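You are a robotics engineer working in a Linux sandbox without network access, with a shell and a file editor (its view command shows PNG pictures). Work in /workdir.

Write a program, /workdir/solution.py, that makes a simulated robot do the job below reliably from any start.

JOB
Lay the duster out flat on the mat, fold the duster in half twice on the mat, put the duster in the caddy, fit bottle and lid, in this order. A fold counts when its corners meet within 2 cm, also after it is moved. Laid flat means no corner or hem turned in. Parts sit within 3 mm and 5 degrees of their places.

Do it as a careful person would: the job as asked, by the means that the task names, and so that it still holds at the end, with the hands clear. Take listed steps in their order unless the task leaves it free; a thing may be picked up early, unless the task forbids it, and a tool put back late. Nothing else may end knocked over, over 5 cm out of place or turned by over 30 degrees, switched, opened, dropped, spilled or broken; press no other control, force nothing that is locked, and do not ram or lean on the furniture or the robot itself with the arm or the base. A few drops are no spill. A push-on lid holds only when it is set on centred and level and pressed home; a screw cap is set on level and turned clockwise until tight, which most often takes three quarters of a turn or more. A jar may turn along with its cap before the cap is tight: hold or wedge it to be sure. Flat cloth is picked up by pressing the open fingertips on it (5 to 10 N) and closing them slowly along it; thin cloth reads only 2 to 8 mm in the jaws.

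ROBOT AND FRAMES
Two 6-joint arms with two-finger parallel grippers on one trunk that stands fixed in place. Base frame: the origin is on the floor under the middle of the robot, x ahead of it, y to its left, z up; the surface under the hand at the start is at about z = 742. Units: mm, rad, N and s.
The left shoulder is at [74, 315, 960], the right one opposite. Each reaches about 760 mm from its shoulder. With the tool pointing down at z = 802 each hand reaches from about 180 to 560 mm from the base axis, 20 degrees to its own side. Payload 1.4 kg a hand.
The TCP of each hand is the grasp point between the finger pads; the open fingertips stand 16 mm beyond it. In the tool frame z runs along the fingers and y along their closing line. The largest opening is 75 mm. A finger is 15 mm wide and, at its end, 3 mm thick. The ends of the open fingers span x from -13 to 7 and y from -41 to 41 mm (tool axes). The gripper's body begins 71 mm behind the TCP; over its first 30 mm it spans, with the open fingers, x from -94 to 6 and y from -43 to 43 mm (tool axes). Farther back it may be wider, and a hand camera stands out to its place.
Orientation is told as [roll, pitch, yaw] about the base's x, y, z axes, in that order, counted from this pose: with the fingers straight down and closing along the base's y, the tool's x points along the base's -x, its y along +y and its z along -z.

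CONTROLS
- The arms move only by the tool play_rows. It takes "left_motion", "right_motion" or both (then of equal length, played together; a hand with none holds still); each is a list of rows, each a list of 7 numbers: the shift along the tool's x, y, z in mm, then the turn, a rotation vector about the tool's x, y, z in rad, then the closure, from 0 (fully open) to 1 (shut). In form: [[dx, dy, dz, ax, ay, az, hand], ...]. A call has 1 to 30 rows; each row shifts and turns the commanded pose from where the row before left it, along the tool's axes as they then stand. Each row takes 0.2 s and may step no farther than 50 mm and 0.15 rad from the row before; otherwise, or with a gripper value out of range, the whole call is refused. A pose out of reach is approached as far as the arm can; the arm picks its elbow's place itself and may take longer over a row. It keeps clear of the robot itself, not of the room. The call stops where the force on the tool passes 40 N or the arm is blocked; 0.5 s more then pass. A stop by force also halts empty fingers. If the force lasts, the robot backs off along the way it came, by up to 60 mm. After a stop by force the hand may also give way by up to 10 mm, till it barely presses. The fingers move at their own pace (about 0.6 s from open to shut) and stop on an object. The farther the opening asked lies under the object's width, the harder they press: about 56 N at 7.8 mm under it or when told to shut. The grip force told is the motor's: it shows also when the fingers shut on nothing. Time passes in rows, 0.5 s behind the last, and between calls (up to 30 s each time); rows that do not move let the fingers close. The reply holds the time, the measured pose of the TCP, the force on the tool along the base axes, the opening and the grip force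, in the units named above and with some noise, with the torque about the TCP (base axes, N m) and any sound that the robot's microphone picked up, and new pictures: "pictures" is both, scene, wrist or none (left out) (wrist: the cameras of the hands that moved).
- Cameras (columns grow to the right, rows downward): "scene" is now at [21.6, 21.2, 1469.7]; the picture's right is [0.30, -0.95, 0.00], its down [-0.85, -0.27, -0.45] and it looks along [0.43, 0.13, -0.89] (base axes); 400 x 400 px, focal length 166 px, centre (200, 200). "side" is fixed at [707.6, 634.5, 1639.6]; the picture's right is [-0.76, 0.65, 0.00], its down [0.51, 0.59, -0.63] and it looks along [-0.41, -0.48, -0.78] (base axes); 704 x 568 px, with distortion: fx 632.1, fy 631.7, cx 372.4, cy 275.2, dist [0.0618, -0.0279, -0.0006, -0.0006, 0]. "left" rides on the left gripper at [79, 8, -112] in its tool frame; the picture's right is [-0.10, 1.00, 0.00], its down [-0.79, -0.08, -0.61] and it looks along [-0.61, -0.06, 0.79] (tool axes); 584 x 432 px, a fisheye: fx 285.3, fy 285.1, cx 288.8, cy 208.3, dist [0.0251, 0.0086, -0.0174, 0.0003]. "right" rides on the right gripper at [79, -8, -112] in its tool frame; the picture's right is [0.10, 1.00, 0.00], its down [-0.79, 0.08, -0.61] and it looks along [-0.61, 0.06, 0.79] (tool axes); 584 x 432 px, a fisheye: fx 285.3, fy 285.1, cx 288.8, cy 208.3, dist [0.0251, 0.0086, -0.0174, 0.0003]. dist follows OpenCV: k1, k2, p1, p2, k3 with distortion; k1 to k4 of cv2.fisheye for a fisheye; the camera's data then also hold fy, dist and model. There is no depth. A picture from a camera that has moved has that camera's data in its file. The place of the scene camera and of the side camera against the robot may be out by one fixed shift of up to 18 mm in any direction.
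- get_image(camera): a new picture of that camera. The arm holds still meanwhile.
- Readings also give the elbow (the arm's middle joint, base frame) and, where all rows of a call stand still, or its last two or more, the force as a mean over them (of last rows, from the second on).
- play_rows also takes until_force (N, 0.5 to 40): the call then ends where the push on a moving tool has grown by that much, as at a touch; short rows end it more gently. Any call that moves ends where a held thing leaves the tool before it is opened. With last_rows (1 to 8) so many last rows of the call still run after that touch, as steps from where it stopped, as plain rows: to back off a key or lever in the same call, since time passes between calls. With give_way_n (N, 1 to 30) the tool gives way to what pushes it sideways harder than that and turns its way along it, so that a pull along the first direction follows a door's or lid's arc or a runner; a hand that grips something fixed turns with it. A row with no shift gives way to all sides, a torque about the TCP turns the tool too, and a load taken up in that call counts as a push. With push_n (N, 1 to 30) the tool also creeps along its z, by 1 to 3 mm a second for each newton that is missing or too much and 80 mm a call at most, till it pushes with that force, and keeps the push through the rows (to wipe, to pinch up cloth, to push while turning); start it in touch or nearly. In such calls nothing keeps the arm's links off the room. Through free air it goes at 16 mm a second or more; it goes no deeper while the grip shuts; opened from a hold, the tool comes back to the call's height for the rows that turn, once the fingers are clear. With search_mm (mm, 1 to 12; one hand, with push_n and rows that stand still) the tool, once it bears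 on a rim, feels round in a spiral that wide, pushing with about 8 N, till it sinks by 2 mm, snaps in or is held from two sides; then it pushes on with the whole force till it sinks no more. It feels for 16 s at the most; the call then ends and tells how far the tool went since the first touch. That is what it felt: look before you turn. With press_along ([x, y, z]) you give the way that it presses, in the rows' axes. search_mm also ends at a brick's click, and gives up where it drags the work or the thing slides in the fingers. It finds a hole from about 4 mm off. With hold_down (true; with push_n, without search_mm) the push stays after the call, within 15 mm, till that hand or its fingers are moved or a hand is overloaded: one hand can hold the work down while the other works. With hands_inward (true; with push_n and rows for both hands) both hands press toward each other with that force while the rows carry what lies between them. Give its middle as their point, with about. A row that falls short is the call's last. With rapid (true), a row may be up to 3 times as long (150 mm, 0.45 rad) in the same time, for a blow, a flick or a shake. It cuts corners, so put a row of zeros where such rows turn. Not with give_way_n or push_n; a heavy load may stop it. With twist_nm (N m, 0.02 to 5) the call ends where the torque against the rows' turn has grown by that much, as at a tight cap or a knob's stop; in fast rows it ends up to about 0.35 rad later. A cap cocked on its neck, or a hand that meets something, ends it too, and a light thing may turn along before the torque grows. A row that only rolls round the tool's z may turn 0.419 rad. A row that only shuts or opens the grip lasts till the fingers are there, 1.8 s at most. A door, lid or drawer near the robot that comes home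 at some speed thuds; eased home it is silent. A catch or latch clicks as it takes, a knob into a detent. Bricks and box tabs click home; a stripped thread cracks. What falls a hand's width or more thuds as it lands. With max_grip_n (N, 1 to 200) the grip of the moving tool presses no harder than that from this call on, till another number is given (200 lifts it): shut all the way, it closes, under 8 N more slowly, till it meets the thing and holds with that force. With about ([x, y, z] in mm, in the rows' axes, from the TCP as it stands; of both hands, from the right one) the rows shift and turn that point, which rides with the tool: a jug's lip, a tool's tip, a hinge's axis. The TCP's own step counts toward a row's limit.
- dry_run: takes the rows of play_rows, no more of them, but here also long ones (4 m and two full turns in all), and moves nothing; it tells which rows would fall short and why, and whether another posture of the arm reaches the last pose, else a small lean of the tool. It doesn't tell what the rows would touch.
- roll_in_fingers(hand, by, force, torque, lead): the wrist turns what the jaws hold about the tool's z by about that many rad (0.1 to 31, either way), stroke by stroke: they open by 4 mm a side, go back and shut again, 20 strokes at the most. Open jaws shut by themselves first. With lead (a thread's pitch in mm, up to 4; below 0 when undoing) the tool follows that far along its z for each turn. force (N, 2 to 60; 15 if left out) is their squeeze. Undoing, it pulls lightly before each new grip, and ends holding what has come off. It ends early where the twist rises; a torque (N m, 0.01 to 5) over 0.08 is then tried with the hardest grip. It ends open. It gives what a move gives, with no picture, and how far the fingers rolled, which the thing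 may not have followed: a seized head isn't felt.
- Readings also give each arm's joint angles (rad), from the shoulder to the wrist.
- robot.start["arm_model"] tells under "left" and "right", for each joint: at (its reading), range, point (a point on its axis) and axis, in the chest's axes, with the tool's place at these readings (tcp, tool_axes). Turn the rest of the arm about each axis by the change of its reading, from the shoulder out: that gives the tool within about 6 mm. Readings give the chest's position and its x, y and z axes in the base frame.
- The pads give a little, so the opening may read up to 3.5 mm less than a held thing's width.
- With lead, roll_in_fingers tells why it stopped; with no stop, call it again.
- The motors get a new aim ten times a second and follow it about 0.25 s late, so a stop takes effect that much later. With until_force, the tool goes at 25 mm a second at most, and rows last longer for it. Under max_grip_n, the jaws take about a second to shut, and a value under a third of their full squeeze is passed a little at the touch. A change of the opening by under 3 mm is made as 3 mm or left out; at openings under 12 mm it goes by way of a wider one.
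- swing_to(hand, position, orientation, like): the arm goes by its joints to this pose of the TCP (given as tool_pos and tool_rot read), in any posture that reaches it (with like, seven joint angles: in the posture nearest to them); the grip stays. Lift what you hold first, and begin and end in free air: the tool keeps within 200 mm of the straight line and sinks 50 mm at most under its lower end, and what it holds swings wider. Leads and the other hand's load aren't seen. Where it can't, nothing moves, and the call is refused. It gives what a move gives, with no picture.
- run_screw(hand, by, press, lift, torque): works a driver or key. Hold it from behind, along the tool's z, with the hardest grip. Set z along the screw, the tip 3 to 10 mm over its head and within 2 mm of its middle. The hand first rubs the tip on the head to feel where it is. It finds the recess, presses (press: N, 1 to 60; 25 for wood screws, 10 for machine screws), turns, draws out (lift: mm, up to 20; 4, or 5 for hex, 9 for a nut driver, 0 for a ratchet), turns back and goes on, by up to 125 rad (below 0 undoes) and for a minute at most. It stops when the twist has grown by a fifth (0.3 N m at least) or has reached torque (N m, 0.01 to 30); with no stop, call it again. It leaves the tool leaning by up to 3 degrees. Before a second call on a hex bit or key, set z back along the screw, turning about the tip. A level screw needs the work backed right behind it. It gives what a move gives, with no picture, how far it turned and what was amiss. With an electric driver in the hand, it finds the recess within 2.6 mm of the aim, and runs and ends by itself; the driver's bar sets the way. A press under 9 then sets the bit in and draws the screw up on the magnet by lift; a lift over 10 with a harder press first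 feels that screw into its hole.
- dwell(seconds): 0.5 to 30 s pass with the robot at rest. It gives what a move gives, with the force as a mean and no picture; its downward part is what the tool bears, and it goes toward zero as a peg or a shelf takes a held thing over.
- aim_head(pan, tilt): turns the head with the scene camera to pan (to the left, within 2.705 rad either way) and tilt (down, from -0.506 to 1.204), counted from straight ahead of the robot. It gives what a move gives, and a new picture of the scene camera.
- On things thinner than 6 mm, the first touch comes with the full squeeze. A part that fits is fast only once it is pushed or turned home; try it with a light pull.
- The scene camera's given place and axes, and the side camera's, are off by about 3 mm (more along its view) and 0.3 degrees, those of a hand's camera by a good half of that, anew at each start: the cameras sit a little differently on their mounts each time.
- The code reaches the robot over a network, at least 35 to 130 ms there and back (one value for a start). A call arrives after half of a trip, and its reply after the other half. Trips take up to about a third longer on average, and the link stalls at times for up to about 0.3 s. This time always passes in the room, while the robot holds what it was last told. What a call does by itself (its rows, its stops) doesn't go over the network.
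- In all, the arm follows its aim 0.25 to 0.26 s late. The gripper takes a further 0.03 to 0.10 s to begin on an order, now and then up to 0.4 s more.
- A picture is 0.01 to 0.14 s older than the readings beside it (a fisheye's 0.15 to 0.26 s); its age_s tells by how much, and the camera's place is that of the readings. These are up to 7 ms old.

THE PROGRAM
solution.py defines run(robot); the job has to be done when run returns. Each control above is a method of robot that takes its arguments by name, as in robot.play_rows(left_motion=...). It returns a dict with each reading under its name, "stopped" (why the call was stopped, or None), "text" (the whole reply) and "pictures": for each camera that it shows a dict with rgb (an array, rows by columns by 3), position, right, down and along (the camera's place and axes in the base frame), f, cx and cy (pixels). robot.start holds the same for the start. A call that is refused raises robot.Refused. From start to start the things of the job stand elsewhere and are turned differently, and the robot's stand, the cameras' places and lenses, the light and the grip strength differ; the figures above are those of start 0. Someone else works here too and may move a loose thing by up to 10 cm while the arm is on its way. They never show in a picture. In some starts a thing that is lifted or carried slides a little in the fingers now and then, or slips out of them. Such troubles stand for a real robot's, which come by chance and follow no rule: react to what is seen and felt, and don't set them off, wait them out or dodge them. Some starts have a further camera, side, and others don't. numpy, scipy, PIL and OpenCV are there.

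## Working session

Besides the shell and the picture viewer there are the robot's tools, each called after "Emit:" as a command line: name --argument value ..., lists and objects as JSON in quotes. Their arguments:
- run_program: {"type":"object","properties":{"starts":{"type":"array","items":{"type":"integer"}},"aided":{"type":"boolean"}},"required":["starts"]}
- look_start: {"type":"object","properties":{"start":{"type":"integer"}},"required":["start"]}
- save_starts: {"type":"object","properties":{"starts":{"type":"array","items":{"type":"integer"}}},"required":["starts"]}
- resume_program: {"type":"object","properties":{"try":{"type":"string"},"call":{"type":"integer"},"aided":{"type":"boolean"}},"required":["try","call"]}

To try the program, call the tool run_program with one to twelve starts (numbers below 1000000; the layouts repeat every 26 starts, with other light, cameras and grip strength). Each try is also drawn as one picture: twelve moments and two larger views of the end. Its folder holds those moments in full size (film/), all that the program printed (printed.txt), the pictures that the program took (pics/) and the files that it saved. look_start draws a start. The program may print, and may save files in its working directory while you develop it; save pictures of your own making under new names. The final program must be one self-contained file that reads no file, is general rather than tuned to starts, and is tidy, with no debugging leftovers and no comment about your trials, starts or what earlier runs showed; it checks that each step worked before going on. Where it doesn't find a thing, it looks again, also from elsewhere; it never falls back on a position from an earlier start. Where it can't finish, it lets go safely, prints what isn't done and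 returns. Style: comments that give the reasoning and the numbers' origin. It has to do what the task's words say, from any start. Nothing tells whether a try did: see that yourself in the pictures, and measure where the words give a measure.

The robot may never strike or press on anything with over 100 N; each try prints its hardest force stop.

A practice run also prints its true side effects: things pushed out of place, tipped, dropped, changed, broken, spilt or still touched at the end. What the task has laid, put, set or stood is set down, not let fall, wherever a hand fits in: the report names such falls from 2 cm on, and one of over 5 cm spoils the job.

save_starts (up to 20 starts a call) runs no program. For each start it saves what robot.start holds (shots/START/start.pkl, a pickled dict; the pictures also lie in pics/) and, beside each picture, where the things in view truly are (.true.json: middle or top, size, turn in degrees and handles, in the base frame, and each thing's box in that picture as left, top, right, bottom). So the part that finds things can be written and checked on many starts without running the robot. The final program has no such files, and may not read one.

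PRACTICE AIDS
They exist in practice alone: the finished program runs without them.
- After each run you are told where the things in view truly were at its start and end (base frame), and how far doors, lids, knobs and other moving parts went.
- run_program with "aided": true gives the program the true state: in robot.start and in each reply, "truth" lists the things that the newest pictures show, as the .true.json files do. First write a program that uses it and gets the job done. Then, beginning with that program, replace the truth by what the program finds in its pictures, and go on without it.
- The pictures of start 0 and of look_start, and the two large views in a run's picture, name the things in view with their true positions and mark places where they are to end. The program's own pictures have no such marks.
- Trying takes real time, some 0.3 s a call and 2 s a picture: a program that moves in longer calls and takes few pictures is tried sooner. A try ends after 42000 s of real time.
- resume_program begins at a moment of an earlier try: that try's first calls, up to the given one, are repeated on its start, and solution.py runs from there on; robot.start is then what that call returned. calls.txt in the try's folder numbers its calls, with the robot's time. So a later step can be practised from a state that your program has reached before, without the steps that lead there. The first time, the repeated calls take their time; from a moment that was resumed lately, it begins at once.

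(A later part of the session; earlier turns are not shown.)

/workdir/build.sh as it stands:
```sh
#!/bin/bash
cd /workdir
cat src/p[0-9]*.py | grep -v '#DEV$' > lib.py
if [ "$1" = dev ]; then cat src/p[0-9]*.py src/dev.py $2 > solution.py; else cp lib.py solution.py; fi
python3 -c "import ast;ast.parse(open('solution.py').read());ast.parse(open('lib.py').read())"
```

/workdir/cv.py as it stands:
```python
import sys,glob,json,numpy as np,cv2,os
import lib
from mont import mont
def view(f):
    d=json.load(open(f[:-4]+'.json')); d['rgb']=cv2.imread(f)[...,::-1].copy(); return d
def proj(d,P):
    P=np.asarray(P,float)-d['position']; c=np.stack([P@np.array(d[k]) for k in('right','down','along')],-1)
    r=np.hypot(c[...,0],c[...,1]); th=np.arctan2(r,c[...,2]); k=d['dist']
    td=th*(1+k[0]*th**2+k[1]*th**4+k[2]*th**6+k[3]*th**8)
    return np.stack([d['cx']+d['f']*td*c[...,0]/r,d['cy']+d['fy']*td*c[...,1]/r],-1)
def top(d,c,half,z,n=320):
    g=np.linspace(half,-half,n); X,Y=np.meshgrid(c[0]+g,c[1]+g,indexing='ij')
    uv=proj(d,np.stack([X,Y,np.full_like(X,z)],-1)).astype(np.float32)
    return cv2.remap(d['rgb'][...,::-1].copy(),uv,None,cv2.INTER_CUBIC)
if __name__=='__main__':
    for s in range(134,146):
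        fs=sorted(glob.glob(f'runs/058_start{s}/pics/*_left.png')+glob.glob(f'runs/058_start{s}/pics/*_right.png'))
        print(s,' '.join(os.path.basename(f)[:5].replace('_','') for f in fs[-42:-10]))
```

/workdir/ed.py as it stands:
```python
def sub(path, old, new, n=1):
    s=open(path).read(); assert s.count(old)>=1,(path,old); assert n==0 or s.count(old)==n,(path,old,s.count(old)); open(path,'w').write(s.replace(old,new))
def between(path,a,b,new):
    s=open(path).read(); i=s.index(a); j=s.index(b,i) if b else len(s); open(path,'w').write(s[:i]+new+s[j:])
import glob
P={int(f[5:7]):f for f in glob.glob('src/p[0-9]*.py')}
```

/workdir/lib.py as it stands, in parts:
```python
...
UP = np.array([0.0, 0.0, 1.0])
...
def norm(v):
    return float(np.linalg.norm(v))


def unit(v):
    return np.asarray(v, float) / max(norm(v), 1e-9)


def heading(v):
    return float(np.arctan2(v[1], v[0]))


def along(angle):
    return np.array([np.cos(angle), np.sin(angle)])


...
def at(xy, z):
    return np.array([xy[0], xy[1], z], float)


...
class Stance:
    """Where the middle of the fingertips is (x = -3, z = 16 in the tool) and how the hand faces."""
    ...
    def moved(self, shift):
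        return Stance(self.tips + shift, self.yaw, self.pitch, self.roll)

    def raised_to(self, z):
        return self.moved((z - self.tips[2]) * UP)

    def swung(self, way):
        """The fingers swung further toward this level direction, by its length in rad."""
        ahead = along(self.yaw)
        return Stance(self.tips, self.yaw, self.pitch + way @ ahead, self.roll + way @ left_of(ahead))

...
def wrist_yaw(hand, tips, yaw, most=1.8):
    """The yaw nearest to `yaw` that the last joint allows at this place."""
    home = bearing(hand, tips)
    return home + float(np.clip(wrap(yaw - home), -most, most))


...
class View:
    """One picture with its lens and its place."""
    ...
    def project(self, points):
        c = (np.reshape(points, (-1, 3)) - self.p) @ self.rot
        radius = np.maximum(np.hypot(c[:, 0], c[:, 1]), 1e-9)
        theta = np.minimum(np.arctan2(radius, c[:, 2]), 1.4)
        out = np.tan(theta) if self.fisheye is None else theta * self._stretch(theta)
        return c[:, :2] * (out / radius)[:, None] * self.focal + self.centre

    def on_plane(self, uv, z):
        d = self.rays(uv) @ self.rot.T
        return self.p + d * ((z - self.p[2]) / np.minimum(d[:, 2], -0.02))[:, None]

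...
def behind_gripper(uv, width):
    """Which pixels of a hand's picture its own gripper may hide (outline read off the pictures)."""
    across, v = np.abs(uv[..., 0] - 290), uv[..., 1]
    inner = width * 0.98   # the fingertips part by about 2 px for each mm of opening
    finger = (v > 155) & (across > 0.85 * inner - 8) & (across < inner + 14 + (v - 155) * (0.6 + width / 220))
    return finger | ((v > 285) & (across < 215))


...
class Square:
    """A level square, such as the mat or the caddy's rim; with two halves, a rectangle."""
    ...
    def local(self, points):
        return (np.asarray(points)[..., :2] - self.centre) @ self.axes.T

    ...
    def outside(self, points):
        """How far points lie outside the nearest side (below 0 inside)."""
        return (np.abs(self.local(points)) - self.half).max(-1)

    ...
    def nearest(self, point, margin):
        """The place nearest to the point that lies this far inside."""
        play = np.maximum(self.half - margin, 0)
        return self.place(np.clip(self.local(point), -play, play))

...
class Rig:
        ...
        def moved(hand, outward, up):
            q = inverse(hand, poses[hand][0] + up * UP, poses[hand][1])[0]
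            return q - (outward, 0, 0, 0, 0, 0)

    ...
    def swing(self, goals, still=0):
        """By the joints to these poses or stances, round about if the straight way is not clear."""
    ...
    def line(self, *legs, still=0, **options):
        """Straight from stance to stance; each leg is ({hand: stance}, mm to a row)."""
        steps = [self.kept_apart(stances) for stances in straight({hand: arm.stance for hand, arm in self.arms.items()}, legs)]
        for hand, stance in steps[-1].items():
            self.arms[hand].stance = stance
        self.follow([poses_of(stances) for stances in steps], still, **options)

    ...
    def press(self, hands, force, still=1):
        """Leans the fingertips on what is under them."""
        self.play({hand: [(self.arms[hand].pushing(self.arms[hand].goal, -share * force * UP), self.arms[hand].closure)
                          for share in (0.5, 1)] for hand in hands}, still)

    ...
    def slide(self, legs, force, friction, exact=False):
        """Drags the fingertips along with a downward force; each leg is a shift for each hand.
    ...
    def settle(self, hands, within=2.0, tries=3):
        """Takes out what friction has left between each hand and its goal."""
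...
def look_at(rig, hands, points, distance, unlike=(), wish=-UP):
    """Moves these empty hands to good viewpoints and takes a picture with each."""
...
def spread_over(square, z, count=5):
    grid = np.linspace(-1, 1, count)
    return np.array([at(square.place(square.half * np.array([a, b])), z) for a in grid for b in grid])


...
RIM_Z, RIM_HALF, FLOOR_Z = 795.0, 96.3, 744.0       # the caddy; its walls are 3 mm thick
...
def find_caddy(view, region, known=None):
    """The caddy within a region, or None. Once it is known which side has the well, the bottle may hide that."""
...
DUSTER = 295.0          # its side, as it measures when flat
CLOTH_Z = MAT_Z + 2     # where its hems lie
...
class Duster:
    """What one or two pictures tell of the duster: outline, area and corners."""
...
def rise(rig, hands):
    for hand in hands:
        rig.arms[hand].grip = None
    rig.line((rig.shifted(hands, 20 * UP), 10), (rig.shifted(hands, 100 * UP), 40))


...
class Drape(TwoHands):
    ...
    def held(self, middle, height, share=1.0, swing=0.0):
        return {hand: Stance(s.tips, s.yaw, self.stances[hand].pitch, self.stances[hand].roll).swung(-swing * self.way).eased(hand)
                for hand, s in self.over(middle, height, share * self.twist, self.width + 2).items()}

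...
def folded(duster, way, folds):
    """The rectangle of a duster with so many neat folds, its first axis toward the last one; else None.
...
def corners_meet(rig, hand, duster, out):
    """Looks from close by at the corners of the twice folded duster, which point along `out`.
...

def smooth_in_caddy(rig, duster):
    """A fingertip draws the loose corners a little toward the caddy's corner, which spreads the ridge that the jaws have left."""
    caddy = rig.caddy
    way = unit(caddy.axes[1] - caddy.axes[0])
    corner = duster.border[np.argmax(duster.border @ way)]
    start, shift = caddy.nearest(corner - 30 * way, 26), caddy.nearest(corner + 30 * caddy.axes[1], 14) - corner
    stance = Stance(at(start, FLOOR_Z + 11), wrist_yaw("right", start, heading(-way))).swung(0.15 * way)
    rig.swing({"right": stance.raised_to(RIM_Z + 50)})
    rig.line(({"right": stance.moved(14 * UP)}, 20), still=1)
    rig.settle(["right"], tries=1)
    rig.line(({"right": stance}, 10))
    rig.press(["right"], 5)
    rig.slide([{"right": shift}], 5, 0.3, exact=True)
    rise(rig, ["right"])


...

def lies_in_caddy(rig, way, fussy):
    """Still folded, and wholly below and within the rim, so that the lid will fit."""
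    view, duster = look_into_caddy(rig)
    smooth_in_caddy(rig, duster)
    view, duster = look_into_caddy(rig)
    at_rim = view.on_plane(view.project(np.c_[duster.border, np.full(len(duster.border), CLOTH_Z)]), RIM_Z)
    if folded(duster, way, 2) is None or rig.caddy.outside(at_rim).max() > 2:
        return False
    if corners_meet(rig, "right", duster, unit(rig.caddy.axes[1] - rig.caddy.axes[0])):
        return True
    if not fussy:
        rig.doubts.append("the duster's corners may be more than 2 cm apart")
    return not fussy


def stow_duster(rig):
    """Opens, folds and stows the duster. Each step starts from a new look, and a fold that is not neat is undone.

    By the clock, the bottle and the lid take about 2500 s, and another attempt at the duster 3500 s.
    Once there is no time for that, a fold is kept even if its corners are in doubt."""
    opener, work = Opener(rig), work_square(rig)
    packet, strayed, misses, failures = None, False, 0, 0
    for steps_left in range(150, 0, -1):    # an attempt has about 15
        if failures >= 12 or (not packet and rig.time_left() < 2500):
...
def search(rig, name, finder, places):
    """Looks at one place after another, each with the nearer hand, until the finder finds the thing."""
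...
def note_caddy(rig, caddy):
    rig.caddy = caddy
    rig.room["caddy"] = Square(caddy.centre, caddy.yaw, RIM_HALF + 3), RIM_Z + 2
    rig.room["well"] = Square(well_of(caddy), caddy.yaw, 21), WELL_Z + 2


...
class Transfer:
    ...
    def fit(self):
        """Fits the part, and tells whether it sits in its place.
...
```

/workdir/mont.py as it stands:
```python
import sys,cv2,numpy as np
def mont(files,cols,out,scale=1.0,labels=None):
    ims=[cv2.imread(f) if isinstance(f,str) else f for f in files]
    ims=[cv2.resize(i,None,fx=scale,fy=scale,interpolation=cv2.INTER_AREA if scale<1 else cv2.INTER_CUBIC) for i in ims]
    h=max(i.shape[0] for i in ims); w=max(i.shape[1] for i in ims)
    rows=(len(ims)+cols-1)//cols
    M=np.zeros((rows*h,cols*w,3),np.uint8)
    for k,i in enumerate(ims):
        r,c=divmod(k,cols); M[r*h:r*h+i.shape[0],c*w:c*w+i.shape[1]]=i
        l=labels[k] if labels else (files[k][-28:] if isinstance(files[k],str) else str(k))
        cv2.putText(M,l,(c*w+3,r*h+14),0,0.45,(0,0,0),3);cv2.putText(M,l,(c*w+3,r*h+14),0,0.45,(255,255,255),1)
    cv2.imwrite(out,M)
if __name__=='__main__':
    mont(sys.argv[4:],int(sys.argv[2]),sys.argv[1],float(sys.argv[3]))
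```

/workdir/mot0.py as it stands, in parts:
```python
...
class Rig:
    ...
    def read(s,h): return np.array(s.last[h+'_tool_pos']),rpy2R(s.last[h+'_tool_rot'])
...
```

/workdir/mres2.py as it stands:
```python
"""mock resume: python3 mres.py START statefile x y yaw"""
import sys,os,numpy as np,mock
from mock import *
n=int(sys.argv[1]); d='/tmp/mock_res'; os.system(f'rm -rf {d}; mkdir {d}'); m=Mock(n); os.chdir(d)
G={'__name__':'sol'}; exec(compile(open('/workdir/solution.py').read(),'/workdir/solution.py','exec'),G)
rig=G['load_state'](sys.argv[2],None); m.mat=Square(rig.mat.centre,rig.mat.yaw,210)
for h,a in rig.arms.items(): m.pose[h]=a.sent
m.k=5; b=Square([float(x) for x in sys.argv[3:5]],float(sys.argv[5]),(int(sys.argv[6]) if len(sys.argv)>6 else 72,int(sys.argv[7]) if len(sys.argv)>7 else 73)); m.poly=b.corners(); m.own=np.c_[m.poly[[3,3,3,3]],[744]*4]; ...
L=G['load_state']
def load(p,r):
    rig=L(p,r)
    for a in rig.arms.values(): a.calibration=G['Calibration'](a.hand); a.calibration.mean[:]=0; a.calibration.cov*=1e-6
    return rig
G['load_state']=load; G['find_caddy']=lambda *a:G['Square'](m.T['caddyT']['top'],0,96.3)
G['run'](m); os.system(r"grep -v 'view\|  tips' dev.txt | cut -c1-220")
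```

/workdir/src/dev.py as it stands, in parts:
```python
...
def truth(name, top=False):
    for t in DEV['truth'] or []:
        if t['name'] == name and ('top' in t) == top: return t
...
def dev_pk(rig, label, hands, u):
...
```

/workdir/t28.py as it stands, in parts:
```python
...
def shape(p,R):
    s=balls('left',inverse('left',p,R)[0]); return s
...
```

View /workdir/v/st.png

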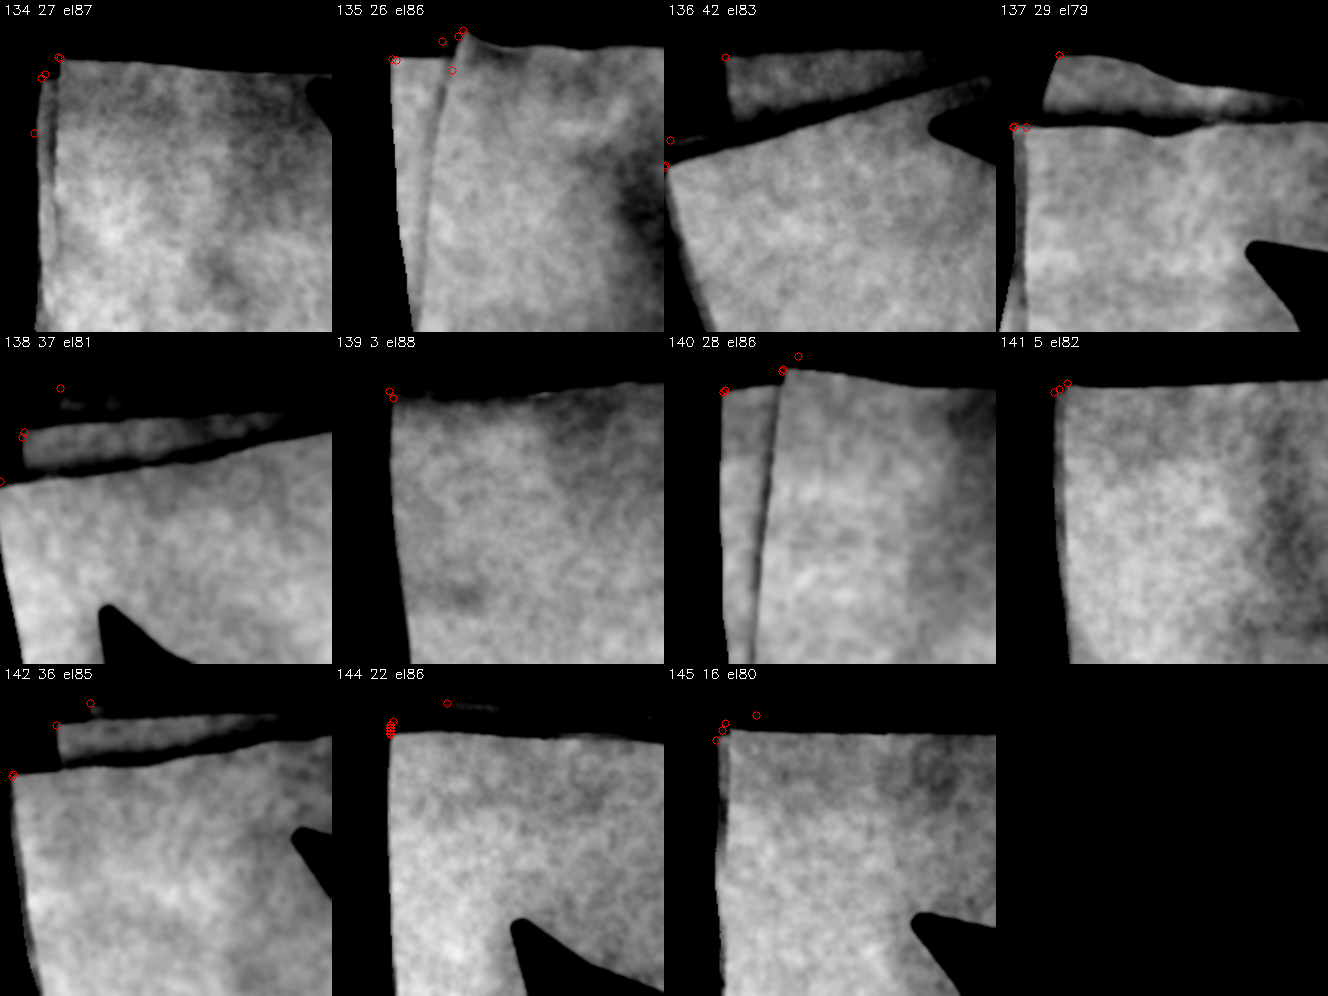

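```bash
cd /workdir; grep -n "^class Duster" -A48 src/*.py | cut -d- -f3- | grep -v "#DEV" | cut -c1-170; grep -n "    def nearest\|    def outside\|    def local" -A5 src/p01*.py | cut -d- -f2- | cut -c1-150; cat > t133.py <<'EOF'
from cv import view, mont
from lib import *
T={134:(321,336,347,349,(390,-345)),135:(382,398,407,409,(340,-195)),136:(377,393,402,404,(440,-295)),137:(273,288,297,299,(340,-245)),138:(313,328,337,339,(390,-295)),139:(190,207,217,219,(490,-195)),
140:(377,393,403,405,(440,-245)),141:(445,461,470,472,(490,-245)),142:(339,355,364,366,(440,-195)),144:(423,439,448,450,(390,-345)),145:(234,250,260,262,(440,-245))}
for s,(a,b,c,d,cad) in T.items():
    print(s,end=' ')
    for k in (b,c):
        v=View(view(f'runs/058_start{s}/pics/{k:03d}_right.png')); r,cc=v.rgb.shape[:2]
        v.covered=behind_gripper(np.stack(np.meshgrid(np.arange(cc),np.arange(r)),-1),0.0)
        known=Square(np.array(cad,float),0,RIM_HALF); caddy=find_caddy(v,known,known)
        if caddy is None: print('no caddy',end=' | '); continue
        D=Duster([v],caddy.centre,200); L=caddy.local(D.border)
        print('caddy',np.round(caddy.centre-cad),'eye',np.round(caddy.local(v.p[:2])),'x %.0f %.0f y %.0f %.0f (%.0f)'%(L[:,0].min(),L[:,0].max(),L[:,1].min(),L[:,1].max(),np.percentile(L[:,1],90)),end=' | ')
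    print()
EOF
python3 t133.py
```

```text
src/p06_cloth_sight.py:174:class Duster:
    """What one or two pictures tell of the duster: outline, area and corners."""

    def __init__(self, views, centre, half=MAT_HALF + 90):
        sightings = [Sighting(view, centre, half) for view in views]
        # A raised part hides some mat behind it, but another piece for each camera.
        mask = np.any([s.cloth for s in sightings], axis=0) & np.all([s.cloth | s.blind for s in sightings], axis=0)
        parts = blobs(mask, 2500)
        if not parts:
            raise Failed("the duster was not found")
        first, last, self.eye, self.views = sightings[0], sightings[-1], views[0].p, views
        self.border = next(borders(parts[0], first.origin))
        self.spread = parts[0].sum() / DUSTER**2
        self.centre = np.argwhere(parts[0]).mean(0) + first.origin
        self.unseen = int(np.sum(first.blind[first.cell(self.border)] & last.blind[last.cell(self.border)]))
        self.corners, left_over = [], sorted(last.corners if last is not first else [], key=lambda c: -c.quality)
        for corner in sorted(first.corners, key=lambda c: -c.quality):
            for twin in left_over:
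                spot, miss = meeting((corner.eye, twin.eye), (corner.tip, twin.tip))
                if miss < 6 and MAT_Z - 10 < spot[2] < MAT_Z + 50 and corner.out @ twin.out > 0.7:
                    left_over.remove(twin)
                    corner.tip, corner.out = spot, unit(corner.out + twin.out)
                    # What stands off the mat mostly has other layers under it.
                    corner.quality = (corner.quality + twin.quality) / 2 * (0.5 + 0.5 * ramp(spot[2], 775, 752))
                    break
            else:
                corner.quality *= 0.9 if last is first or last.blind[last.cell(corner.tip)] else 0.4
            self.corners.append(corner)
        for corner in left_over:
            corner.quality *= 0.9 if first.blind[first.cell(corner.tip)] else 0.4
        self.corners = [c for c in self.corners + left_over
                        if np.linalg.norm(self.border - c.tip[:2], axis=1).min() < 22]
        self.corners.sort(key=lambda c: -c.quality)

    def rectangle(self, way):
        """The rectangle that its outline follows best, with its first axis nearest to this direction."""
        centre, size, angle = cv2.minAreaRect(self.border.astype(np.float32))
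        turns = int(np.round(wrap(heading(way) - np.radians(angle)) / (np.pi / 2)))
        first = np.r_[centre, np.radians(angle) + turns * np.pi / 2, np.roll(size, turns) / 2]
        x = least_squares(lambda x: Square(x[:2], x[2], x[3:]).outside(self.border), first,
                          loss="soft_l1", f_scale=2, x_scale=[1, 1, 0.01, 1, 1]).x
        return Square(x[:2], x[2], x[3:])

    def tips(self, box):
        """The points of its outline that reach farthest toward the corners of this rectangle."""
        return np.array([self.border[np.argmax(self.border @ way)] for way in Square((0, 0), box.yaw, 1).corners()])

    def quad(self, box):
        """Where its sides meet near the corners of this rectangle; a tip that curls up doesn't count."""
134 no caddy | caddy [10. -1.] eye [-46.  30.] x -76 80 y -67 85 (82) | 
135 no caddy | no caddy | 
136 no caddy | caddy [-8.  4.] eye [-13.  -1.] x -97 78 y -82 91 (86) | 
137 caddy [-10.   4.] eye [ 22. -53.] x -82 80 y -98 68 (63) | no caddy | 
138 caddy [11.  3.] eye [-50. -44.] x -90 75 y -63 102 (100) | caddy [ 12. -11.] eye [-27. -27.] x -93 78 y -70 101 (97) | 
139 no caddy | caddy [  4. -12.] eye [  1. -32.] x -81 84 y -39 108 (106) | 
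140 caddy [-4.  3.] eye [-14. -84.] x -96 81 y -89 85 (74) | no caddy | 
141 caddy [-1. -2.] eye [-18. -20.] x -85 75 y -69 93 (86) | caddy [ 4. -0.] eye [24. -2.] x -83 76 y -67 92 (88) | 
142 caddy [ 3. -1.] eye [-33. -12.] x -87 82 y -79 86 (80) | caddy [ 2. -0.] eye [-34.  76.] x -84 81 y -74 86 (84) | 
144 no caddy | no caddy | 
145 caddy [-4.  9.] eye [-14.   3.] x -90 78 y -81 80 (73) | caddy [-6.  8.] eye [-1. 17.] x -83 77 y -65 87 (84) | 
```

```bash
cd /workdir; grep -n "^def load" -A16 t12[0-4].py t11*.py t10*.py 2>/dev/null | head -24 | cut -c1-220; grep -h "view .* look_into_caddy" runs/05[67]_start*/dev.txt | wc -l; grep -h "view .*caddy" runs/057_start122/dev.txt | head -5 | cut -c1-200
```

```text
0
```

```bash
cd /workdir; head -30 t124.py | cut -c1-240; grep -ln "def load" *.py; grep -B8 -A4 "SMOOTH" runs/057_start122/dev.txt | cut -c1-200 | head -30; ls runs/057_start122 | head -20
```

```text
from t99 import *
from t101 import enhanced
import pickle
def allcloses(pat):
    for d in sorted(glob.glob('runs/05[0-9]_start*')):
        run,s=d[5:8],d.split('start')[1]
        for l in open(d+'/dev.txt'):
            m=re.search(r'CLOSE (\S+) (\d+)',l)
            if m and re.search(pat,m[1]):
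                v=load(run,s,int(m[2])); D=norm(v.C.mean(0)-v.p); v.el=np.degrees(np.arcsin(min((v.p[2]-746)/D,1))); v.D=D
                v.name='%s %s'%(s,m[2]); v.kind=m[1]; v.gap=max(norm(a-b) for a in v.C for b in v.C); v.run=run; v.s=s; v.i=int(m[2]); yield v
if __name__=='__main__':
    V=[v for v in allcloses(sys.argv[1]) if v.el>60]
    V.sort(key=lambda v:v.gap); ims=[];labs=[]
    for v in V[int(sys.argv[2]):int(sys.argv[3])]:
        c=v.C.mean(0)[:2]; cen=np.array(v.truth['duster']['centre'])[:2]+v.off[:2]; c=c+0.3*(cen-c)
        ims.append(enhanced(v,c,60,0.4,748)); labs.append('%s gap %.0f el %.0f D %.0f'%(v.name,v.gap,v.el,v.D))
    print(len(V)); mont(ims,6,'v/a.png',1.0,labs)
ld.py
mres.py
mres2.py
vis.py
[367 771s] backstop 7.18 84.00 [363.6  76.  754. ] 0.26 -0.36 -0.66
[369 777s] view 67 gather_edge right 418 [ 0.4 -0.   0.7 -0.  -0.1  0.2] [[320, 155, 758], [316, 154, 755], [316, 153, 743], [325, 149, 743]] 0.26
[375 786s] PK shut (along,left,z) [[-1, -11, 0], [-2, -11, 10], [-4, -8, 12]] at [-123.1  495.4  748.5] max 15.13 open 0.19 top 775.00 tips [365.5  52.2 748.8] w 4.60
[378 793s] PK held (along,left,z) [[0, -10, 0], [-1, -12, 10], [-3, -9, 10]] at [-136.5  477.6  748. ] max 15.39 open 0.19 top 780.00 tips [348.6  29.6 753.2] w 4.60
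[380 802s] PK entry (along,left,z) [[3, -10, 0], [1, -12, 2], [-5, -9, 8]] at [-85.8 138.1 745.5] max 13.04 open 0.14 top 839.00 tips [ 435.4 -237.3  811. ] w 4.50
[381 807s] PK inside (along,left,z) [[3, -12, 1], [2, -14, 10], [0, -11, 14]] at [-77.   57.6 751.2] max 17.80 open 0.18 top 786.00 tips [ 436.7 -368.   758.5] w 4.50
[385 814s] view 68 look_at right 152 [ 0.3 -0.1 -0.1 -0.  -0.   0. ] [[361, -285, 759], [358, -287, 755], [359, -287, 746], [371, -285, 745]] 0.24
[385 814s] PK free (along,left,z) [[2, -12, 1], [2, -13, 10], [0, -10, 14]] at [-77.5  57.8 751.2] max 17.20 open 0.24 top 774.00 tips [ 489.5 -330.7  957.8] w 0.00
[385 814s] SMOOTH [-81.9  60.8] [-81.9  82.3]
[391 824s] slid right lacking [3.6 2.5] z 752.13 F [ 5.1 -2.3  4. ]
[392 825s] slid right lacking [-0.1 -1.9] z 752.38 F [-7.  -0.6  3.6]
[395 830s] view 69 look_at right 111 [-0.4  0.6 -0.2  0.1  0.1  0. ] [[363, -260, 759], [360, -262, 755], [361, -262, 746], [374, -261, 745]] 0.24
[395 830s] in caddy -17.58
calls.txt
dev.txt
film
film.png
pics
printed.txt
solution.py
state_0_174.pkl
state_0_319.pkl
state_1_337.pkl
state_2_367.pkl
views
```

```bash
cd /workdir; cat > t134.py <<'EOF'
from t124 import *
from lib import *
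for d in sorted(glob.glob('runs/05[2367]_start*')):
    run,s=d[5:8],d.split('start')[1]; L=open(d+'/dev.txt').read().split('\n'); w=None
    for i,l in enumerate(L):
        m=re.search(r'PK held.* w (\S+)',l)
        if m: w=m[1]
        if 'PK free' in l:
            m=re.search(r'view (\d+) look_at right',L[i-1])
            if not m: continue
            v=load(run,s,int(m[1])); t=v.truth['caddyT']; known=Square(np.array(t['centre'][:2])+v.off[:2],np.radians(t['yaw']+90),RIM_HALF)
            caddy=find_caddy(v,known,known)
            if caddy is None: print(run,s,'no caddy'); continue
            D=Duster([v],caddy.centre,200); B=caddy.local(D.border); C=caddy.local(v.C[:,:2])
            print(run,s,'w',w,'caddy err',np.round(caddy.centre-known.centre),'y %.0f %.0f'%(B[:,1].min(),B[:,1].max()),'x %.0f %.0f'%(B[:,0].min(),B[:,0].max()),'corners y',np.round(C[:,1]).astype(int),'z',np.round(v.C[:,2]).astype(int),'gap %.0f'%max(norm(a-b) for a in v.C for b in v.C))
EOF
python3 t134.py 2>&1 | tail -40
```

```text
Traceback (most recent call last):
  File "/workdir/t134.py", line 11, in <module>
    v=load(run,s,int(m[1])); t=v.truth['caddyT']; known=Square(np.array(t['centre'][:2])+v.off[:2],np.radians(t['yaw']+90),RIM_HALF)
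                                                                        ~^^^^^^^^^^
KeyError: 'centre'
```

```bash
cd /workdir; sed -i "s/np.array(t\['centre'\]\[:2\])/np.array((t.get('top') or t.get('centre'))[:2])/" t134.py; python3 t134.py 2>&1 | tail -42
```

```text
057 122 w 4.60 caddy err [0. 1.] y -82 74 x -85 78 corners y [59 57 57 59] z [759 755 746 745] gap 17
057 124 w 4.20 caddy err [1. 3.] y -78 101 x -97 78 corners y [65 68 42 56] z [745 745 762 756] gap 37
057 125 w 4.90 caddy err [0. 1.] y -74 93 x -88 78 corners y [53 68 71 88] z [746 749 748 745] gap 43
057 126 w 4.50 caddy err [-2.  1.] y -86 80 x -82 80 corners y [55 58 57 64] z [748 746 745 756] gap 32
057 126 w 6.50 caddy err [-2.  2.] y -82 73 x -79 84 corners y [57 56 57 58] z [753 747 745 745] gap 14
057 127 w 6.70 caddy err [-1.  1.] y -77 72 x -82 79 corners y [60 58 60 66] z [747 754 758 745] gap 15
057 127 w 5.90 caddy err [1. 1.] y -95 61 x -83 88 corners y [17 11 34 43] z [755 748 746 745] gap 34
057 128 w 6.10 caddy err [0. 1.] y -82 77 x -79 82 corners y [62 59 54 77] z [749 747 745 745] gap 33
057 133 w 6.80 caddy err [-1.  1.] y -76 67 x -78 88 corners y [49 47 49 48] z [758 758 747 745] gap 16
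```

```bash
cd /workdir; cat > pp.py <<'EOF'
from ed import *
s=open(P[9]).read()
i=s.index('def smooth_in_caddy'); j=s.index('def stow_duster')
print(s[s.index('def lies_in_caddy'):j])
new='''def stroke_in_caddy(rig, start, shift):
    """A fingertip stands on the duster and slides by this much. The floor is smooth, so every layer goes with it."""
    way = unit(rig.caddy.axes[1] - rig.caddy.axes[0])
    stance = Stance(at(start, FLOOR_Z + 11), wrist_yaw("right", start, heading(-way))).swung(0.15 * way)
    rig.swing({"right": stance.raised_to(RIM_Z + 50)})
    rig.line(({"right": stance.moved(14 * UP)}, 20), still=1)
    rig.settle(["right"], tries=1)
    rig.line(({"right": stance}, 10))
    rig.press(["right"], 5)
    rig.slide([{"right": shift}], 5, 0.3, exact=True)
    rise(rig, ["right"])


def smooth_in_caddy(rig, duster):
    """Draws the loose corners a little toward the caddy's corner, which spreads the ridge that the jaws have left."""
    caddy = rig.caddy
    way = unit(caddy.axes[1] - caddy.axes[0])
    corner = duster.border[np.argmax(duster.border @ way)]
    say('SMOOTH', caddy.local(corner), caddy.local(caddy.nearest(corner + 30 * caddy.axes[1], 16))) #DEV
    stroke_in_caddy(rig, caddy.nearest(corner - 30 * way, 26), caddy.nearest(corner + 30 * caddy.axes[1], 16) - corner)


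def shift_off_walls(caddy, duster):
    """How the duster must move so that its loose edges don't stand up the walls, where their corners part and hide.

    Taken as lying on the floor, such an edge seems to reach into the wall. The closed edge
    opposite shows how far off that side is: it should lie a quarter of the duster from the middle."""
    inward = caddy.axes * [[1], [-1]]
    reach = (duster.border - caddy.centre) @ inward.T
    return (np.clip(DUSTER / 4 - reach.max(0), 12, 45) * (reach.min(0) < -RIM_HALF)) @ inward


def look_into_caddy(rig):
    """The caddy is light, and the duster may have dragged it along."""
    view = look_at(rig, ["right"], spread_over(rig.caddy, 770), 330)[0]
    note_caddy(rig, find_caddy(view, rig.caddy, rig.caddy) or rig.caddy)
    return view, Duster([view], rig.caddy.centre, 200)


def lies_in_caddy(rig, way, fussy):
    """Still folded, and wholly below and within the rim, so that the lid will fit."""
    view, duster = look_into_caddy(rig)
    dev_pk(rig, 'free', [], way) #DEV
    if rig.caddy.outside(duster.centre) > -40:
        return False
    shift = shift_off_walls(rig.caddy, duster)
    for _ in range(3):
        if shift.any():
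            say('OFFWALL', shift) #DEV
            stroke_in_caddy(rig, duster.centre + 20 * unit(shift), shift)
        else:
            smooth_in_caddy(rig, duster)
        view, duster = look_into_caddy(rig)
        shift = shift_off_walls(rig.caddy, duster)
        if not shift.any():
            break
    at_rim = view.on_plane(view.project(np.c_[duster.border, np.full(len(duster.border), CLOTH_Z)]), RIM_Z)
    say('in caddy', rig.caddy.outside(at_rim).max(), shift) #DEV
    if folded(duster, way, 2) is None or rig.caddy.outside(at_rim).max() > 2:
        return False
    if not shift.any() and corners_meet(rig, "right", duster, unit(rig.caddy.axes[1] - rig.caddy.axes[0])):
        if DEV.pop('reject', None): say('FORCED REJECT'); return False #DEV
        return True
    DEV.pop('reject', None) #DEV
    if not fussy:
        rig.doubts.append("the duster's corners may be more than 2 cm apart")
    return not fussy


'''
open(P[9],'w').write(s[:i]+new+s[j:])
EOF
python3 pp.py; cat e26.py; grep -n "^class Square" -A32 src/p01*.py | cut -d- -f2- | cut -c1-150; grep -n "^def fetch" -A52 src/*.py | cut -d- -f3- | grep -v "#DEV" | cut -c1-190
```

```text
def lies_in_caddy(rig, way, fussy):
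    """Still folded, and wholly below and within the rim, so that the lid will fit."""
    view, duster = look_into_caddy(rig)
    dev_pk(rig, 'free', [], way) #DEV
    smooth_in_caddy(rig, duster)
    view, duster = look_into_caddy(rig)
    at_rim = view.on_plane(view.project(np.c_[duster.border, np.full(len(duster.border), CLOTH_Z)]), RIM_Z)
    say('in caddy', float(rig.caddy.outside(at_rim).max())) #DEV
    dev_pk(rig, 'after', [], way) #DEV
    if folded(duster, way, 2) is None or rig.caddy.outside(at_rim).max() > 2:
        return False
    if corners_meet(rig, "right", duster, unit(rig.caddy.axes[1] - rig.caddy.axes[0])):
        return True
    if not fussy:
        rig.doubts.append("the duster's corners may be more than 2 cm apart")
    return not fussy



_run = run
def run(robot):
    DEV['looks'] = 0; Rig.BUDGET = 9000.0
    left = Rig.time_left
    # fussy throughout; the duster's work and the parts both stop at the budget
    Rig.time_left = lambda rig: 7000 if left(rig) > 0 else -1
    _run(Spy(robot)); say('END', int(time.monotonic() - DEV['rig'].begun))
src/p08_opening.py:207:def fetch(rig):
    """Finds the duster in the caddy or anywhere on the table, and trails it back onto the mat.

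    A folded one is taken by its top layer near the corners, so that it falls open on the way."""
    def finder(view, place):
        try:
            duster = Duster([view], place.centre, 230)
        except Failed:
            return None
        return duster if rig.mat.local(duster.centre)[0] < MAT_HALF else None   # the leaflet shows a duster too

    duster = search(rig, "duster", finder, [Square(rig.caddy.centre, 0, 150)] + table_places(rig, -1))
    others = [box for name, (box, _) in rig.room.items() if name not in ("caddy", "lid")]
    contour, aim, rig.own_corners = duster.border.astype(np.float32), [*rig.own_corners, duster.centre][0], []

    def worth(place):
        """Well inside its outline, and clear of the caddy's walls and the other things."""
        clear = min(abs(rig.caddy.outside(place)), *(box.distance(place) for box in others))
        return min(cv2.pointPolygonTest(contour, place, True), 25) + min(clear, 50) - 0.2 * norm(place - aim)

    place = np.array(max(product(*np.linspace(contour.min(0), contour.max(0), 31).T), key=worth), float)
    hand = "left" if place[1] > 0 else "right"
    park(rig, [OTHER[hand]])
    grip = Grip(None, Stance(at(place, MAT_Z + 3), bearing(hand, place)), 44, np.zeros(2), 0)
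    if not any(pinch(rig, {hand: grip}, force) for force in (PEEL, PRESS)):
        raise Failed("the hand got no hold on the duster")
    rig.line(({hand: rig.arms[hand].stance.raised_to(MAT_Z + 380)}, 30))
    spread_held(rig, duster, None)


def spread_once(rig, duster, stuck, pinched):
    """One round of opening the duster out. Every round tends to free more of its hem and corners."""
    own, rig.own_corners = rig.own_corners, []
    if own:     # folds make square corners too, but to lift it by those opens nothing
        for corner in duster.corners:
            corner.quality = 0.5 + corner.quality / 2 if min(norm(corner.tip[:2] - place) for place in own) < 45 else corner.quality / 10
        duster.corners.sort(key=lambda corner: -corner.quality)
    best = duster.corners[0].quality if duster.corners else 0
    least = max(best * (0.2 - 0.17 * ramp(duster.spread, 0.4, 0.8)), 0.02)
    grips = None if stuck else best_pair(rig, duster, least, pinched)
    if grips is None:
        grips = best_first_grip(rig, duster, hem=stuck % 2 == 0 and stuck > 0)
        if grips is None:
            raise Failed("no corner of the duster is in reach")
        park(rig, [hand for hand in SIDE if hand not in grips])
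    take_hold(rig, grips, PEEL if own else PRESS)
    spread_held(rig, duster, grips)


def spread_held(rig, duster, grips):
    """Goes on from the hold that one hand has, or both, to lay the duster down as open as may be."""
    trailed = len(holding(rig)) == 1
    if trailed:
```

```bash
cd /workdir; grep -h "PK \(shut\|held\|entry\|inside\|free\)\|view .* gather_edge" runs/057_start{124,125,126,128}/dev.txt | cut -c1-150 | sed 's/(along,left,z)//; s/view.*\]  *\[\[/[[/'
```

```text
[174 396s] [[309, 156, 744], [312, 152, 743], [299, 157, 750], [288, 150, 743]] 0.27
[180 406s] PK shut  [[6, -23, 0], [-4, -4, 1], [3, -18, 8]] at [-90.4 397.  745.2] max 24.08 open 0.20 top 777.00 tips [361.   55.6 750.
[183 412s] PK held  [[10, -27, 0], [0, -7, 1], [25, -32, 7]] at [-106.7  387.3  745. ] max 40.91 open 0.22 top 784.00 tips [346.8  41.8 
[185 419s] PK entry  [[19, -21, 0], [3, -7, 1], [27, -22, 15]] at [-95.7 141.3 747. ] max 37.92 open 0.17 top 846.00 tips [ 391.4 -136.6
[186 424s] PK inside  [[13, -21, 11], [4, -9, 0], [27, -21, 18]] at [-86.9  59.5 752.2] max 38.65 open 0.21 top 792.00 tips [ 391.1 -265
[190 431s] PK free  [[12, -21, 11], [3, -9, 0], [26, -21, 17]] at [-86.9  60.3 752. ] max 37.50 open 0.24 top 776.00 tips [ 419.  -300.1
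[265 578s] [[307, 156, 749], [304, 158, 747], [315, 157, 745], [317, 156, 743]] 0.26
[270 587s] PK shut  [[0, -2, 2], [1, -13, 4], [3, -10, 6]] at [-80.8 350.3 746. ] max 13.64 open 0.20 top 773.00 tips [364.4  48.5 746.9
[273 593s] PK held  [[6, -4, 2], [8, -14, 5], [14, -11, 5]] at [-83.8 343.8 746. ] max 18.38 open 0.21 top 780.00 tips [354.5  34.2 754.
[274 599s] PK entry  [[11, -3, 2], [15, -13, 3], [20, -9, 4]] at [-79.8 159.8 745.2] max 22.29 open 0.16 top 840.00 tips [392.9 -90.9 81
[275 604s] PK inside  [[17, -10, 3], [20, -22, 4], [35, -25, 2]] at [-76.8  68.3 747.2] max 43.06 open 0.21 top 787.00 tips [ 392.5 -219
[279 612s] PK free  [[17, -9, 3], [20, -21, 4], [35, -25, 1]] at [-77.3  70.3 747. ] max 43.02 open 0.25 top 771.00 tips [ 462.2 -155.  
[197 426s] [[310, 99, 755], [310, 101, 745], [315, 100, 744], [325, 83, 745]] 0.26
[203 435s] PK shut  [[0, -5, 1], [13, 13, 1], [1, -5, 11]] at [-76.6 488.6 747.2] max 24.10 open 0.19 top 773.00 tips [367.2  -5.6 747.7
[206 441s] PK held  [[0, -5, 2], [2, 18, 3], [1, -6, 10]] at [-86.  470.  746.8] max 24.78 open 0.20 top 782.00 tips [356.6 -26.2 755.2]
[208 449s] PK entry  [[1, -6, 0], [-3, 19, 2], [-3, -9, 5]] at [-66.5 143.6 744.8] max 28.16 open 0.15 top 846.00 tips [ 401.1 -293.1  8
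[209 454s] PK inside  [[-1, -7, 1], [-5, 19, 11], [1, -12, 3]] at [-68.   54.6 748.8] max 32.57 open 0.20 top 788.00 tips [ 401.2 -422.8
[213 461s] PK free  [[-1, -6, 1], [-6, 20, 11], [2, -10, 3]] at [-69.   58.6 748.8] max 32.06 open 0.26 top 771.00 tips [ 455.5 -437.6  
[511 1105s] [[303, 137, 755], [305, 133, 746], [301, 135, 744], [306, 135, 743]] 0.26
[516 1114s] PK shut  [[0, -5, 1], [1, -2, 3], [-2, -4, 11]] at [-124.1  535.8  746.8] max 12.08 open 0.20 top 775.00 tips [366.4  35.2 7
[519 1120s] PK held  [[0, -4, 1], [0, -2, 3], [-2, -5, 9]] at [-132.7  515.4  746.2] max 10.72 open 0.19 top 784.00 tips [355.5  12.8 75
[521 1129s] PK entry  [[0, -6, 0], [-2, -5, 0], [-6, -9, 3]] at [-77.2 136.6 741.8] max 11.79 open 0.14 top 845.00 tips [ 406.1 -306.4  
[522 1134s] PK inside  [[2, -8, 0], [3, -8, 2], [1, -11, 9]] at [-71.3  56.8 747.8] max 14.21 open 0.19 top 790.00 tips [ 399.6 -435.7  
[526 1140s] PK free  [[2, -8, 0], [3, -8, 2], [1, -11, 8]] at [-71.3  56.8 747.5] max 13.60 open 0.22 top 778.00 tips [ 456.2 -474.4  95
[405 843s] [[325, 157, 748], [320, 158, 746], [317, 153, 745], [318, 147, 743]] 0.27
[411 852s] PK shut  [[-6, -2, 2], [-11, -1, 3], [-11, 4, 5]] at [-121.3  447.7  745.5] max 13.19 open 0.20 top 777.00 tips [370.1  55.1 
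[414 858s] PK held  [[5, -8, 1], [2, -8, 3], [1, -4, 5]] at [-130.5  430.2  745.2] max 9.54 open 0.21 top 787.00 tips [357.4  32.1 756.2
[416 866s] PK entry  [[13, -7, -1], [7, -10, -1], [0, -8, 3]] at [-84.3 135.  743.2] max 14.80 open 0.14 top 846.00 tips [ 443.2 -186.8 
[417 871s] PK inside  [[22, -23, 0], [18, -23, 2], [15, -18, 4]] at [-72.   62.3 746.5] max 31.83 open 0.20 top 792.00 tips [ 445.  -316
[421 878s] PK free  [[23, -23, 0], [18, -23, 2], [15, -18, 4]] at [-72.   63.  746.5] max 32.53 open 0.25 top 773.00 tips [ 480.6 -253. 
```

```bash
cd /workdir; ls old; grep -n -i "hinge\|spine" e*.py x*.py old/*/p09*.py 2>/dev/null | cut -c1-200 | head -20; for d in runs/04[0-9]_start* runs/05[0-5]_start*; do r=${d:5:3}; [ "$r" = "$last" ] && continue; last=$r; echo "$r $(ls -d runs/${r}_start* | wc -l) $(grep -h -A1 '^def put_away\|^def gather_edge' $d/solution.py | grep '"""' | cut -c1-130 | tr '\n' ' ') $(grep -h -m1 'out.*packet.axes' $d/solution.py | cut -c1-120)"; done
```

```text
mock_014.py
src_009
src_013
src_014
src_025
src_034
src_046
src_047
src_049
src_050
src_051
src_052
src_053
src_056
src_057
src_058
src_ctx_0417
040 1     """Takes the folded duster by the roll of its last fold, and trails it round and over the caddy's rim.      hand, caddy, out = "right", rig.caddy, packet.axes[0]
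041 1     """Takes the folded duster by the roll of its last fold, and trails it round and over the caddy's rim.      hand, caddy, out = "right", rig.caddy, packet.axes[0]
042 1     """Takes the folded duster by the roll of its last fold, and trails it round and over the caddy's rim.      hand, caddy, out = "right", rig.caddy, packet.axes[0]
043 1     """Takes the folded duster by the roll of its last fold, and trails it round and over the caddy's rim.      hand, caddy, out = "right", rig.caddy, packet.axes[0]
044 1     """Takes the folded duster by the roll of its last fold, and trails it round and over the caddy's rim.      hand, caddy, out = "right", rig.caddy, packet.axes[0]
045 1     """Takes the folded duster by the roll of its last fold, and trails it round and over the caddy's rim.      hand, caddy, out = "right", rig.caddy, packet.axes[0]
046 1     """Takes the folded duster by the roll of its last fold, and trails it round and over the caddy's rim.      hand, caddy, out = "right", rig.caddy, packet.axes[0]
047 12     """Takes the folded duster by its closed edge, and trails it over the caddy's rim.     """Takes the folded duster by the roll of its last fold, and trails it round and over the caddy's rim.      hand, caddy, out, way = "right", rig.caddy, -packet.axes[1], -rig.caddy.axes[1]
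048 1     """Takes the folded duster by its closed edge, and trails it over the caddy's rim.      hand, caddy, out, way = "right", rig.caddy, -packet.axes[1], -rig.caddy.axes[1]
049 1     """Takes the folded duster by its closed edge, and trails it over the caddy's rim.      hand, caddy, out, way = "right", rig.caddy, -packet.axes[1], -rig.caddy.axes[1]
050 12     """The right hand takes the folded duster by its closed edge, while a left fingertip holds it down.     """Takes the folded duster by its closed edge, and trails it over the caddy's rim.      arm, out, bite, force = rig.arms["right"], -packet.axes[1], 72, 5
051 1     """The right hand takes the folded duster by its closed edge, while a left fingertip holds it down.     """Takes the folded duster by its closed edge, and trails it over the caddy's rim.      arm, out, bite, force = rig.arms["right"], -packet.axes[1], 72, 5
052 12     """The right hand takes the folded duster by its closed edge, while a left fingertip holds it down.     """Takes the folded duster by its closed edge, and trails it over the caddy's rim.      arm, out, bite, force = rig.arms["right"], -packet.axes[1], 72, 5
053 12     """The right hand takes the folded duster by its closed edge, while a left fingertip holds it down.     """Takes the folded duster by its closed edge, and trails it over the caddy's rim.      arm, out, bite, force = rig.arms["right"], -packet.axes[1], 72, 5
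054 1     """The right hand takes the folded duster by its closed edge, while a left fingertip holds it down.     """Takes the folded duster by its closed edge, and trails it over the caddy's rim.      arm, out, bite, force = rig.arms["right"], -packet.axes[1], 72, 5
055 1     """The right hand takes the folded duster by its closed edge, while a left fingertip holds it down.     """Takes the folded duster by its closed edge, and trails it over the caddy's rim.      arm, out, bite, force = rig.arms["right"], -packet.axes[1], 72, 5
```

```bash
cd /workdir; cat x2.py | head -20; ./build.sh dev x2.py; timeout 400 python3 mres2.py 18 /workdir/runs/047_start70/state_2_153.pkl 370.5 -26.3 -0.40 73 2>&1 | tail -12 | cut -c1-200; ./build.sh; cat > t135.py <<'EOF'
from cv import view
from lib import *
for s,k,cad in ((139,217,(490,-195)),(138,328,(390,-295)),(141,470,(490,-245)),(136,402,(440,-295))):
    v=View(view(f'runs/058_start{s}/pics/{k:03d}_right.png')); r,cc=v.rgb.shape[:2]
    v.covered=behind_gripper(np.stack(np.meshgrid(np.arange(cc),np.arange(r)),-1),0.0)
    known=Square(np.array(cad,float),0,RIM_HALF); caddy=find_caddy(v,known,known) or known; D=Duster([v],caddy.centre,200)
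    print(s,np.round(shift_off_walls(caddy,D)),round(float(caddy.outside(D.centre))))
EOF
python3 t135.py; grep -n "^def fit_part" -A26 src/p10*.py | cut -d- -f2- | cut -c1-160
```

```text
def resumed(robot, path, span):
    rig = load_state(path, robot); rig.take(robot.start); rig.begun = time.monotonic(); rig.doubts = []; rig.own_corners = []; DEV['rig'] = rig; DEV['t'] = robot.start['t']; DEV['limit'] = DEV['t']+span
    DEV['side'] = not os.getcwd().startswith('/tmp/mock'); return rig
def run(robot):
    robot = Spy(robot); DEV['V'] = dict(smooth=1)
    try:
        rig = resumed(robot, '/workdir/runs/047_start70/state_2_153.pkl', 130)
        DEV['resume'] = Square((370.5, -26.3), -0.40, (75.5, 74.7)); DEV['once'] = 1
        stow_duster(rig)
    except TimeUp: say('TIME UP')
    except Failed as f: say('FAILED', f)
[17 26s] PK shut (along,left,z) [[0, 0, 0], [0, 0, 0], [0, 0, 0]] at [-117.5  417.2  744. ] max 0.00 open 0.23 top 806.00 tips [370.4 -31.8 735.6] w 4.60
[21 33s] PK held (along,left,z) [[0, 0, 0], [0, 0, 0], [0, 0, 0]] at [-117.5  417.2  744. ] max 0.00 open 0.23 top 806.00 tips [352.5 -59.9 762.4] w 4.60
[22 39s] PK entry (along,left,z) [[0, 0, 0], [0, 0, 0], [0, 0, 0]] at [-117.5  417.2  744. ] max 0.00 open 0.23 top 806.00 tips [ 448.5 -242.1  815. ] w 4.60
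[24 44s] PK inside (along,left,z) [[0, 0, 0], [0, 0, 0], [0, 0, 0]] at [-117.5  417.2  744. ] max 0.00 open 0.23 top 806.00 tips [ 440.4 -373.   748.8] w 4.60
[28 50s] PK free (along,left,z) [[0, 0, 0], [0, 0, 0], [0, 0, 0]] at [-117.5  417.2  744. ] max 0.00 open 0.23 top 806.00 tips [ 498.5 -322.3  977. ] w 0.00
[28 50s] SMOOTH [-68.6  69.7] [-68.6  80.3]
[34 60s] slid right lacking [ -7.9 -10.3] z 749.46 F [0. 0. 0.]
[37 64s] in caddy -28.44 [0. 0.]
[37 64s] FOLD size [140. 140.] at [ 440. -345.] yaw -1.57 stray -0.44 0.01 spread 0.23 gaps [0. 0. 0. 0. 0. 0.] top 806.00 open 0.23
[39 66s] STACK right 10 seen 0.52 el 87.54 true 0.00 off 350.98
The duster's corners are seen 0 mm apart.
The duster's corners are seen 1 mm apart.
139 [  1. -35.] -60
138 [ -0. -12.] -70
141 [0. 0.] -80
136 [12.  0.] -87
385:def fit_part(rig, part):
    """Only the left hand reaches the part and only the right one the caddy, so it goes by way of the mat."""
    before = np.full(3, np.inf)
    for _ in range(14):
        if rig.time_left() < 0:
            break
        transfer = None
        try:
            pose = locate(rig, part)
            unmoved, before = norm(pose[0] - before) < 5, pose[0]
            if stands(*pose) and Transfer(rig, "right", part, pose, part.seat(rig.caddy)).grasp is not None:
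                locate_caddy(rig)
                transfer = Transfer(rig, "right", part, pose, part.seat(rig.caddy))
            if transfer is None or transfer.grasp is None:
                transfer = staging(rig, part, pose)
                transfer.pick(unmoved)
                transfer.set_down(*transfer.target)
            else:
                transfer.pick(unmoved)
                if transfer.fit():
                    return
        except Failed as failure:
            print("while fitting the %s: %s" % (part.name, failure))
            say('FAILED', failure) #DEV
            if transfer is not None and transfer.hold is not None:
                put_back(transfer)
            retreat(rig)
```

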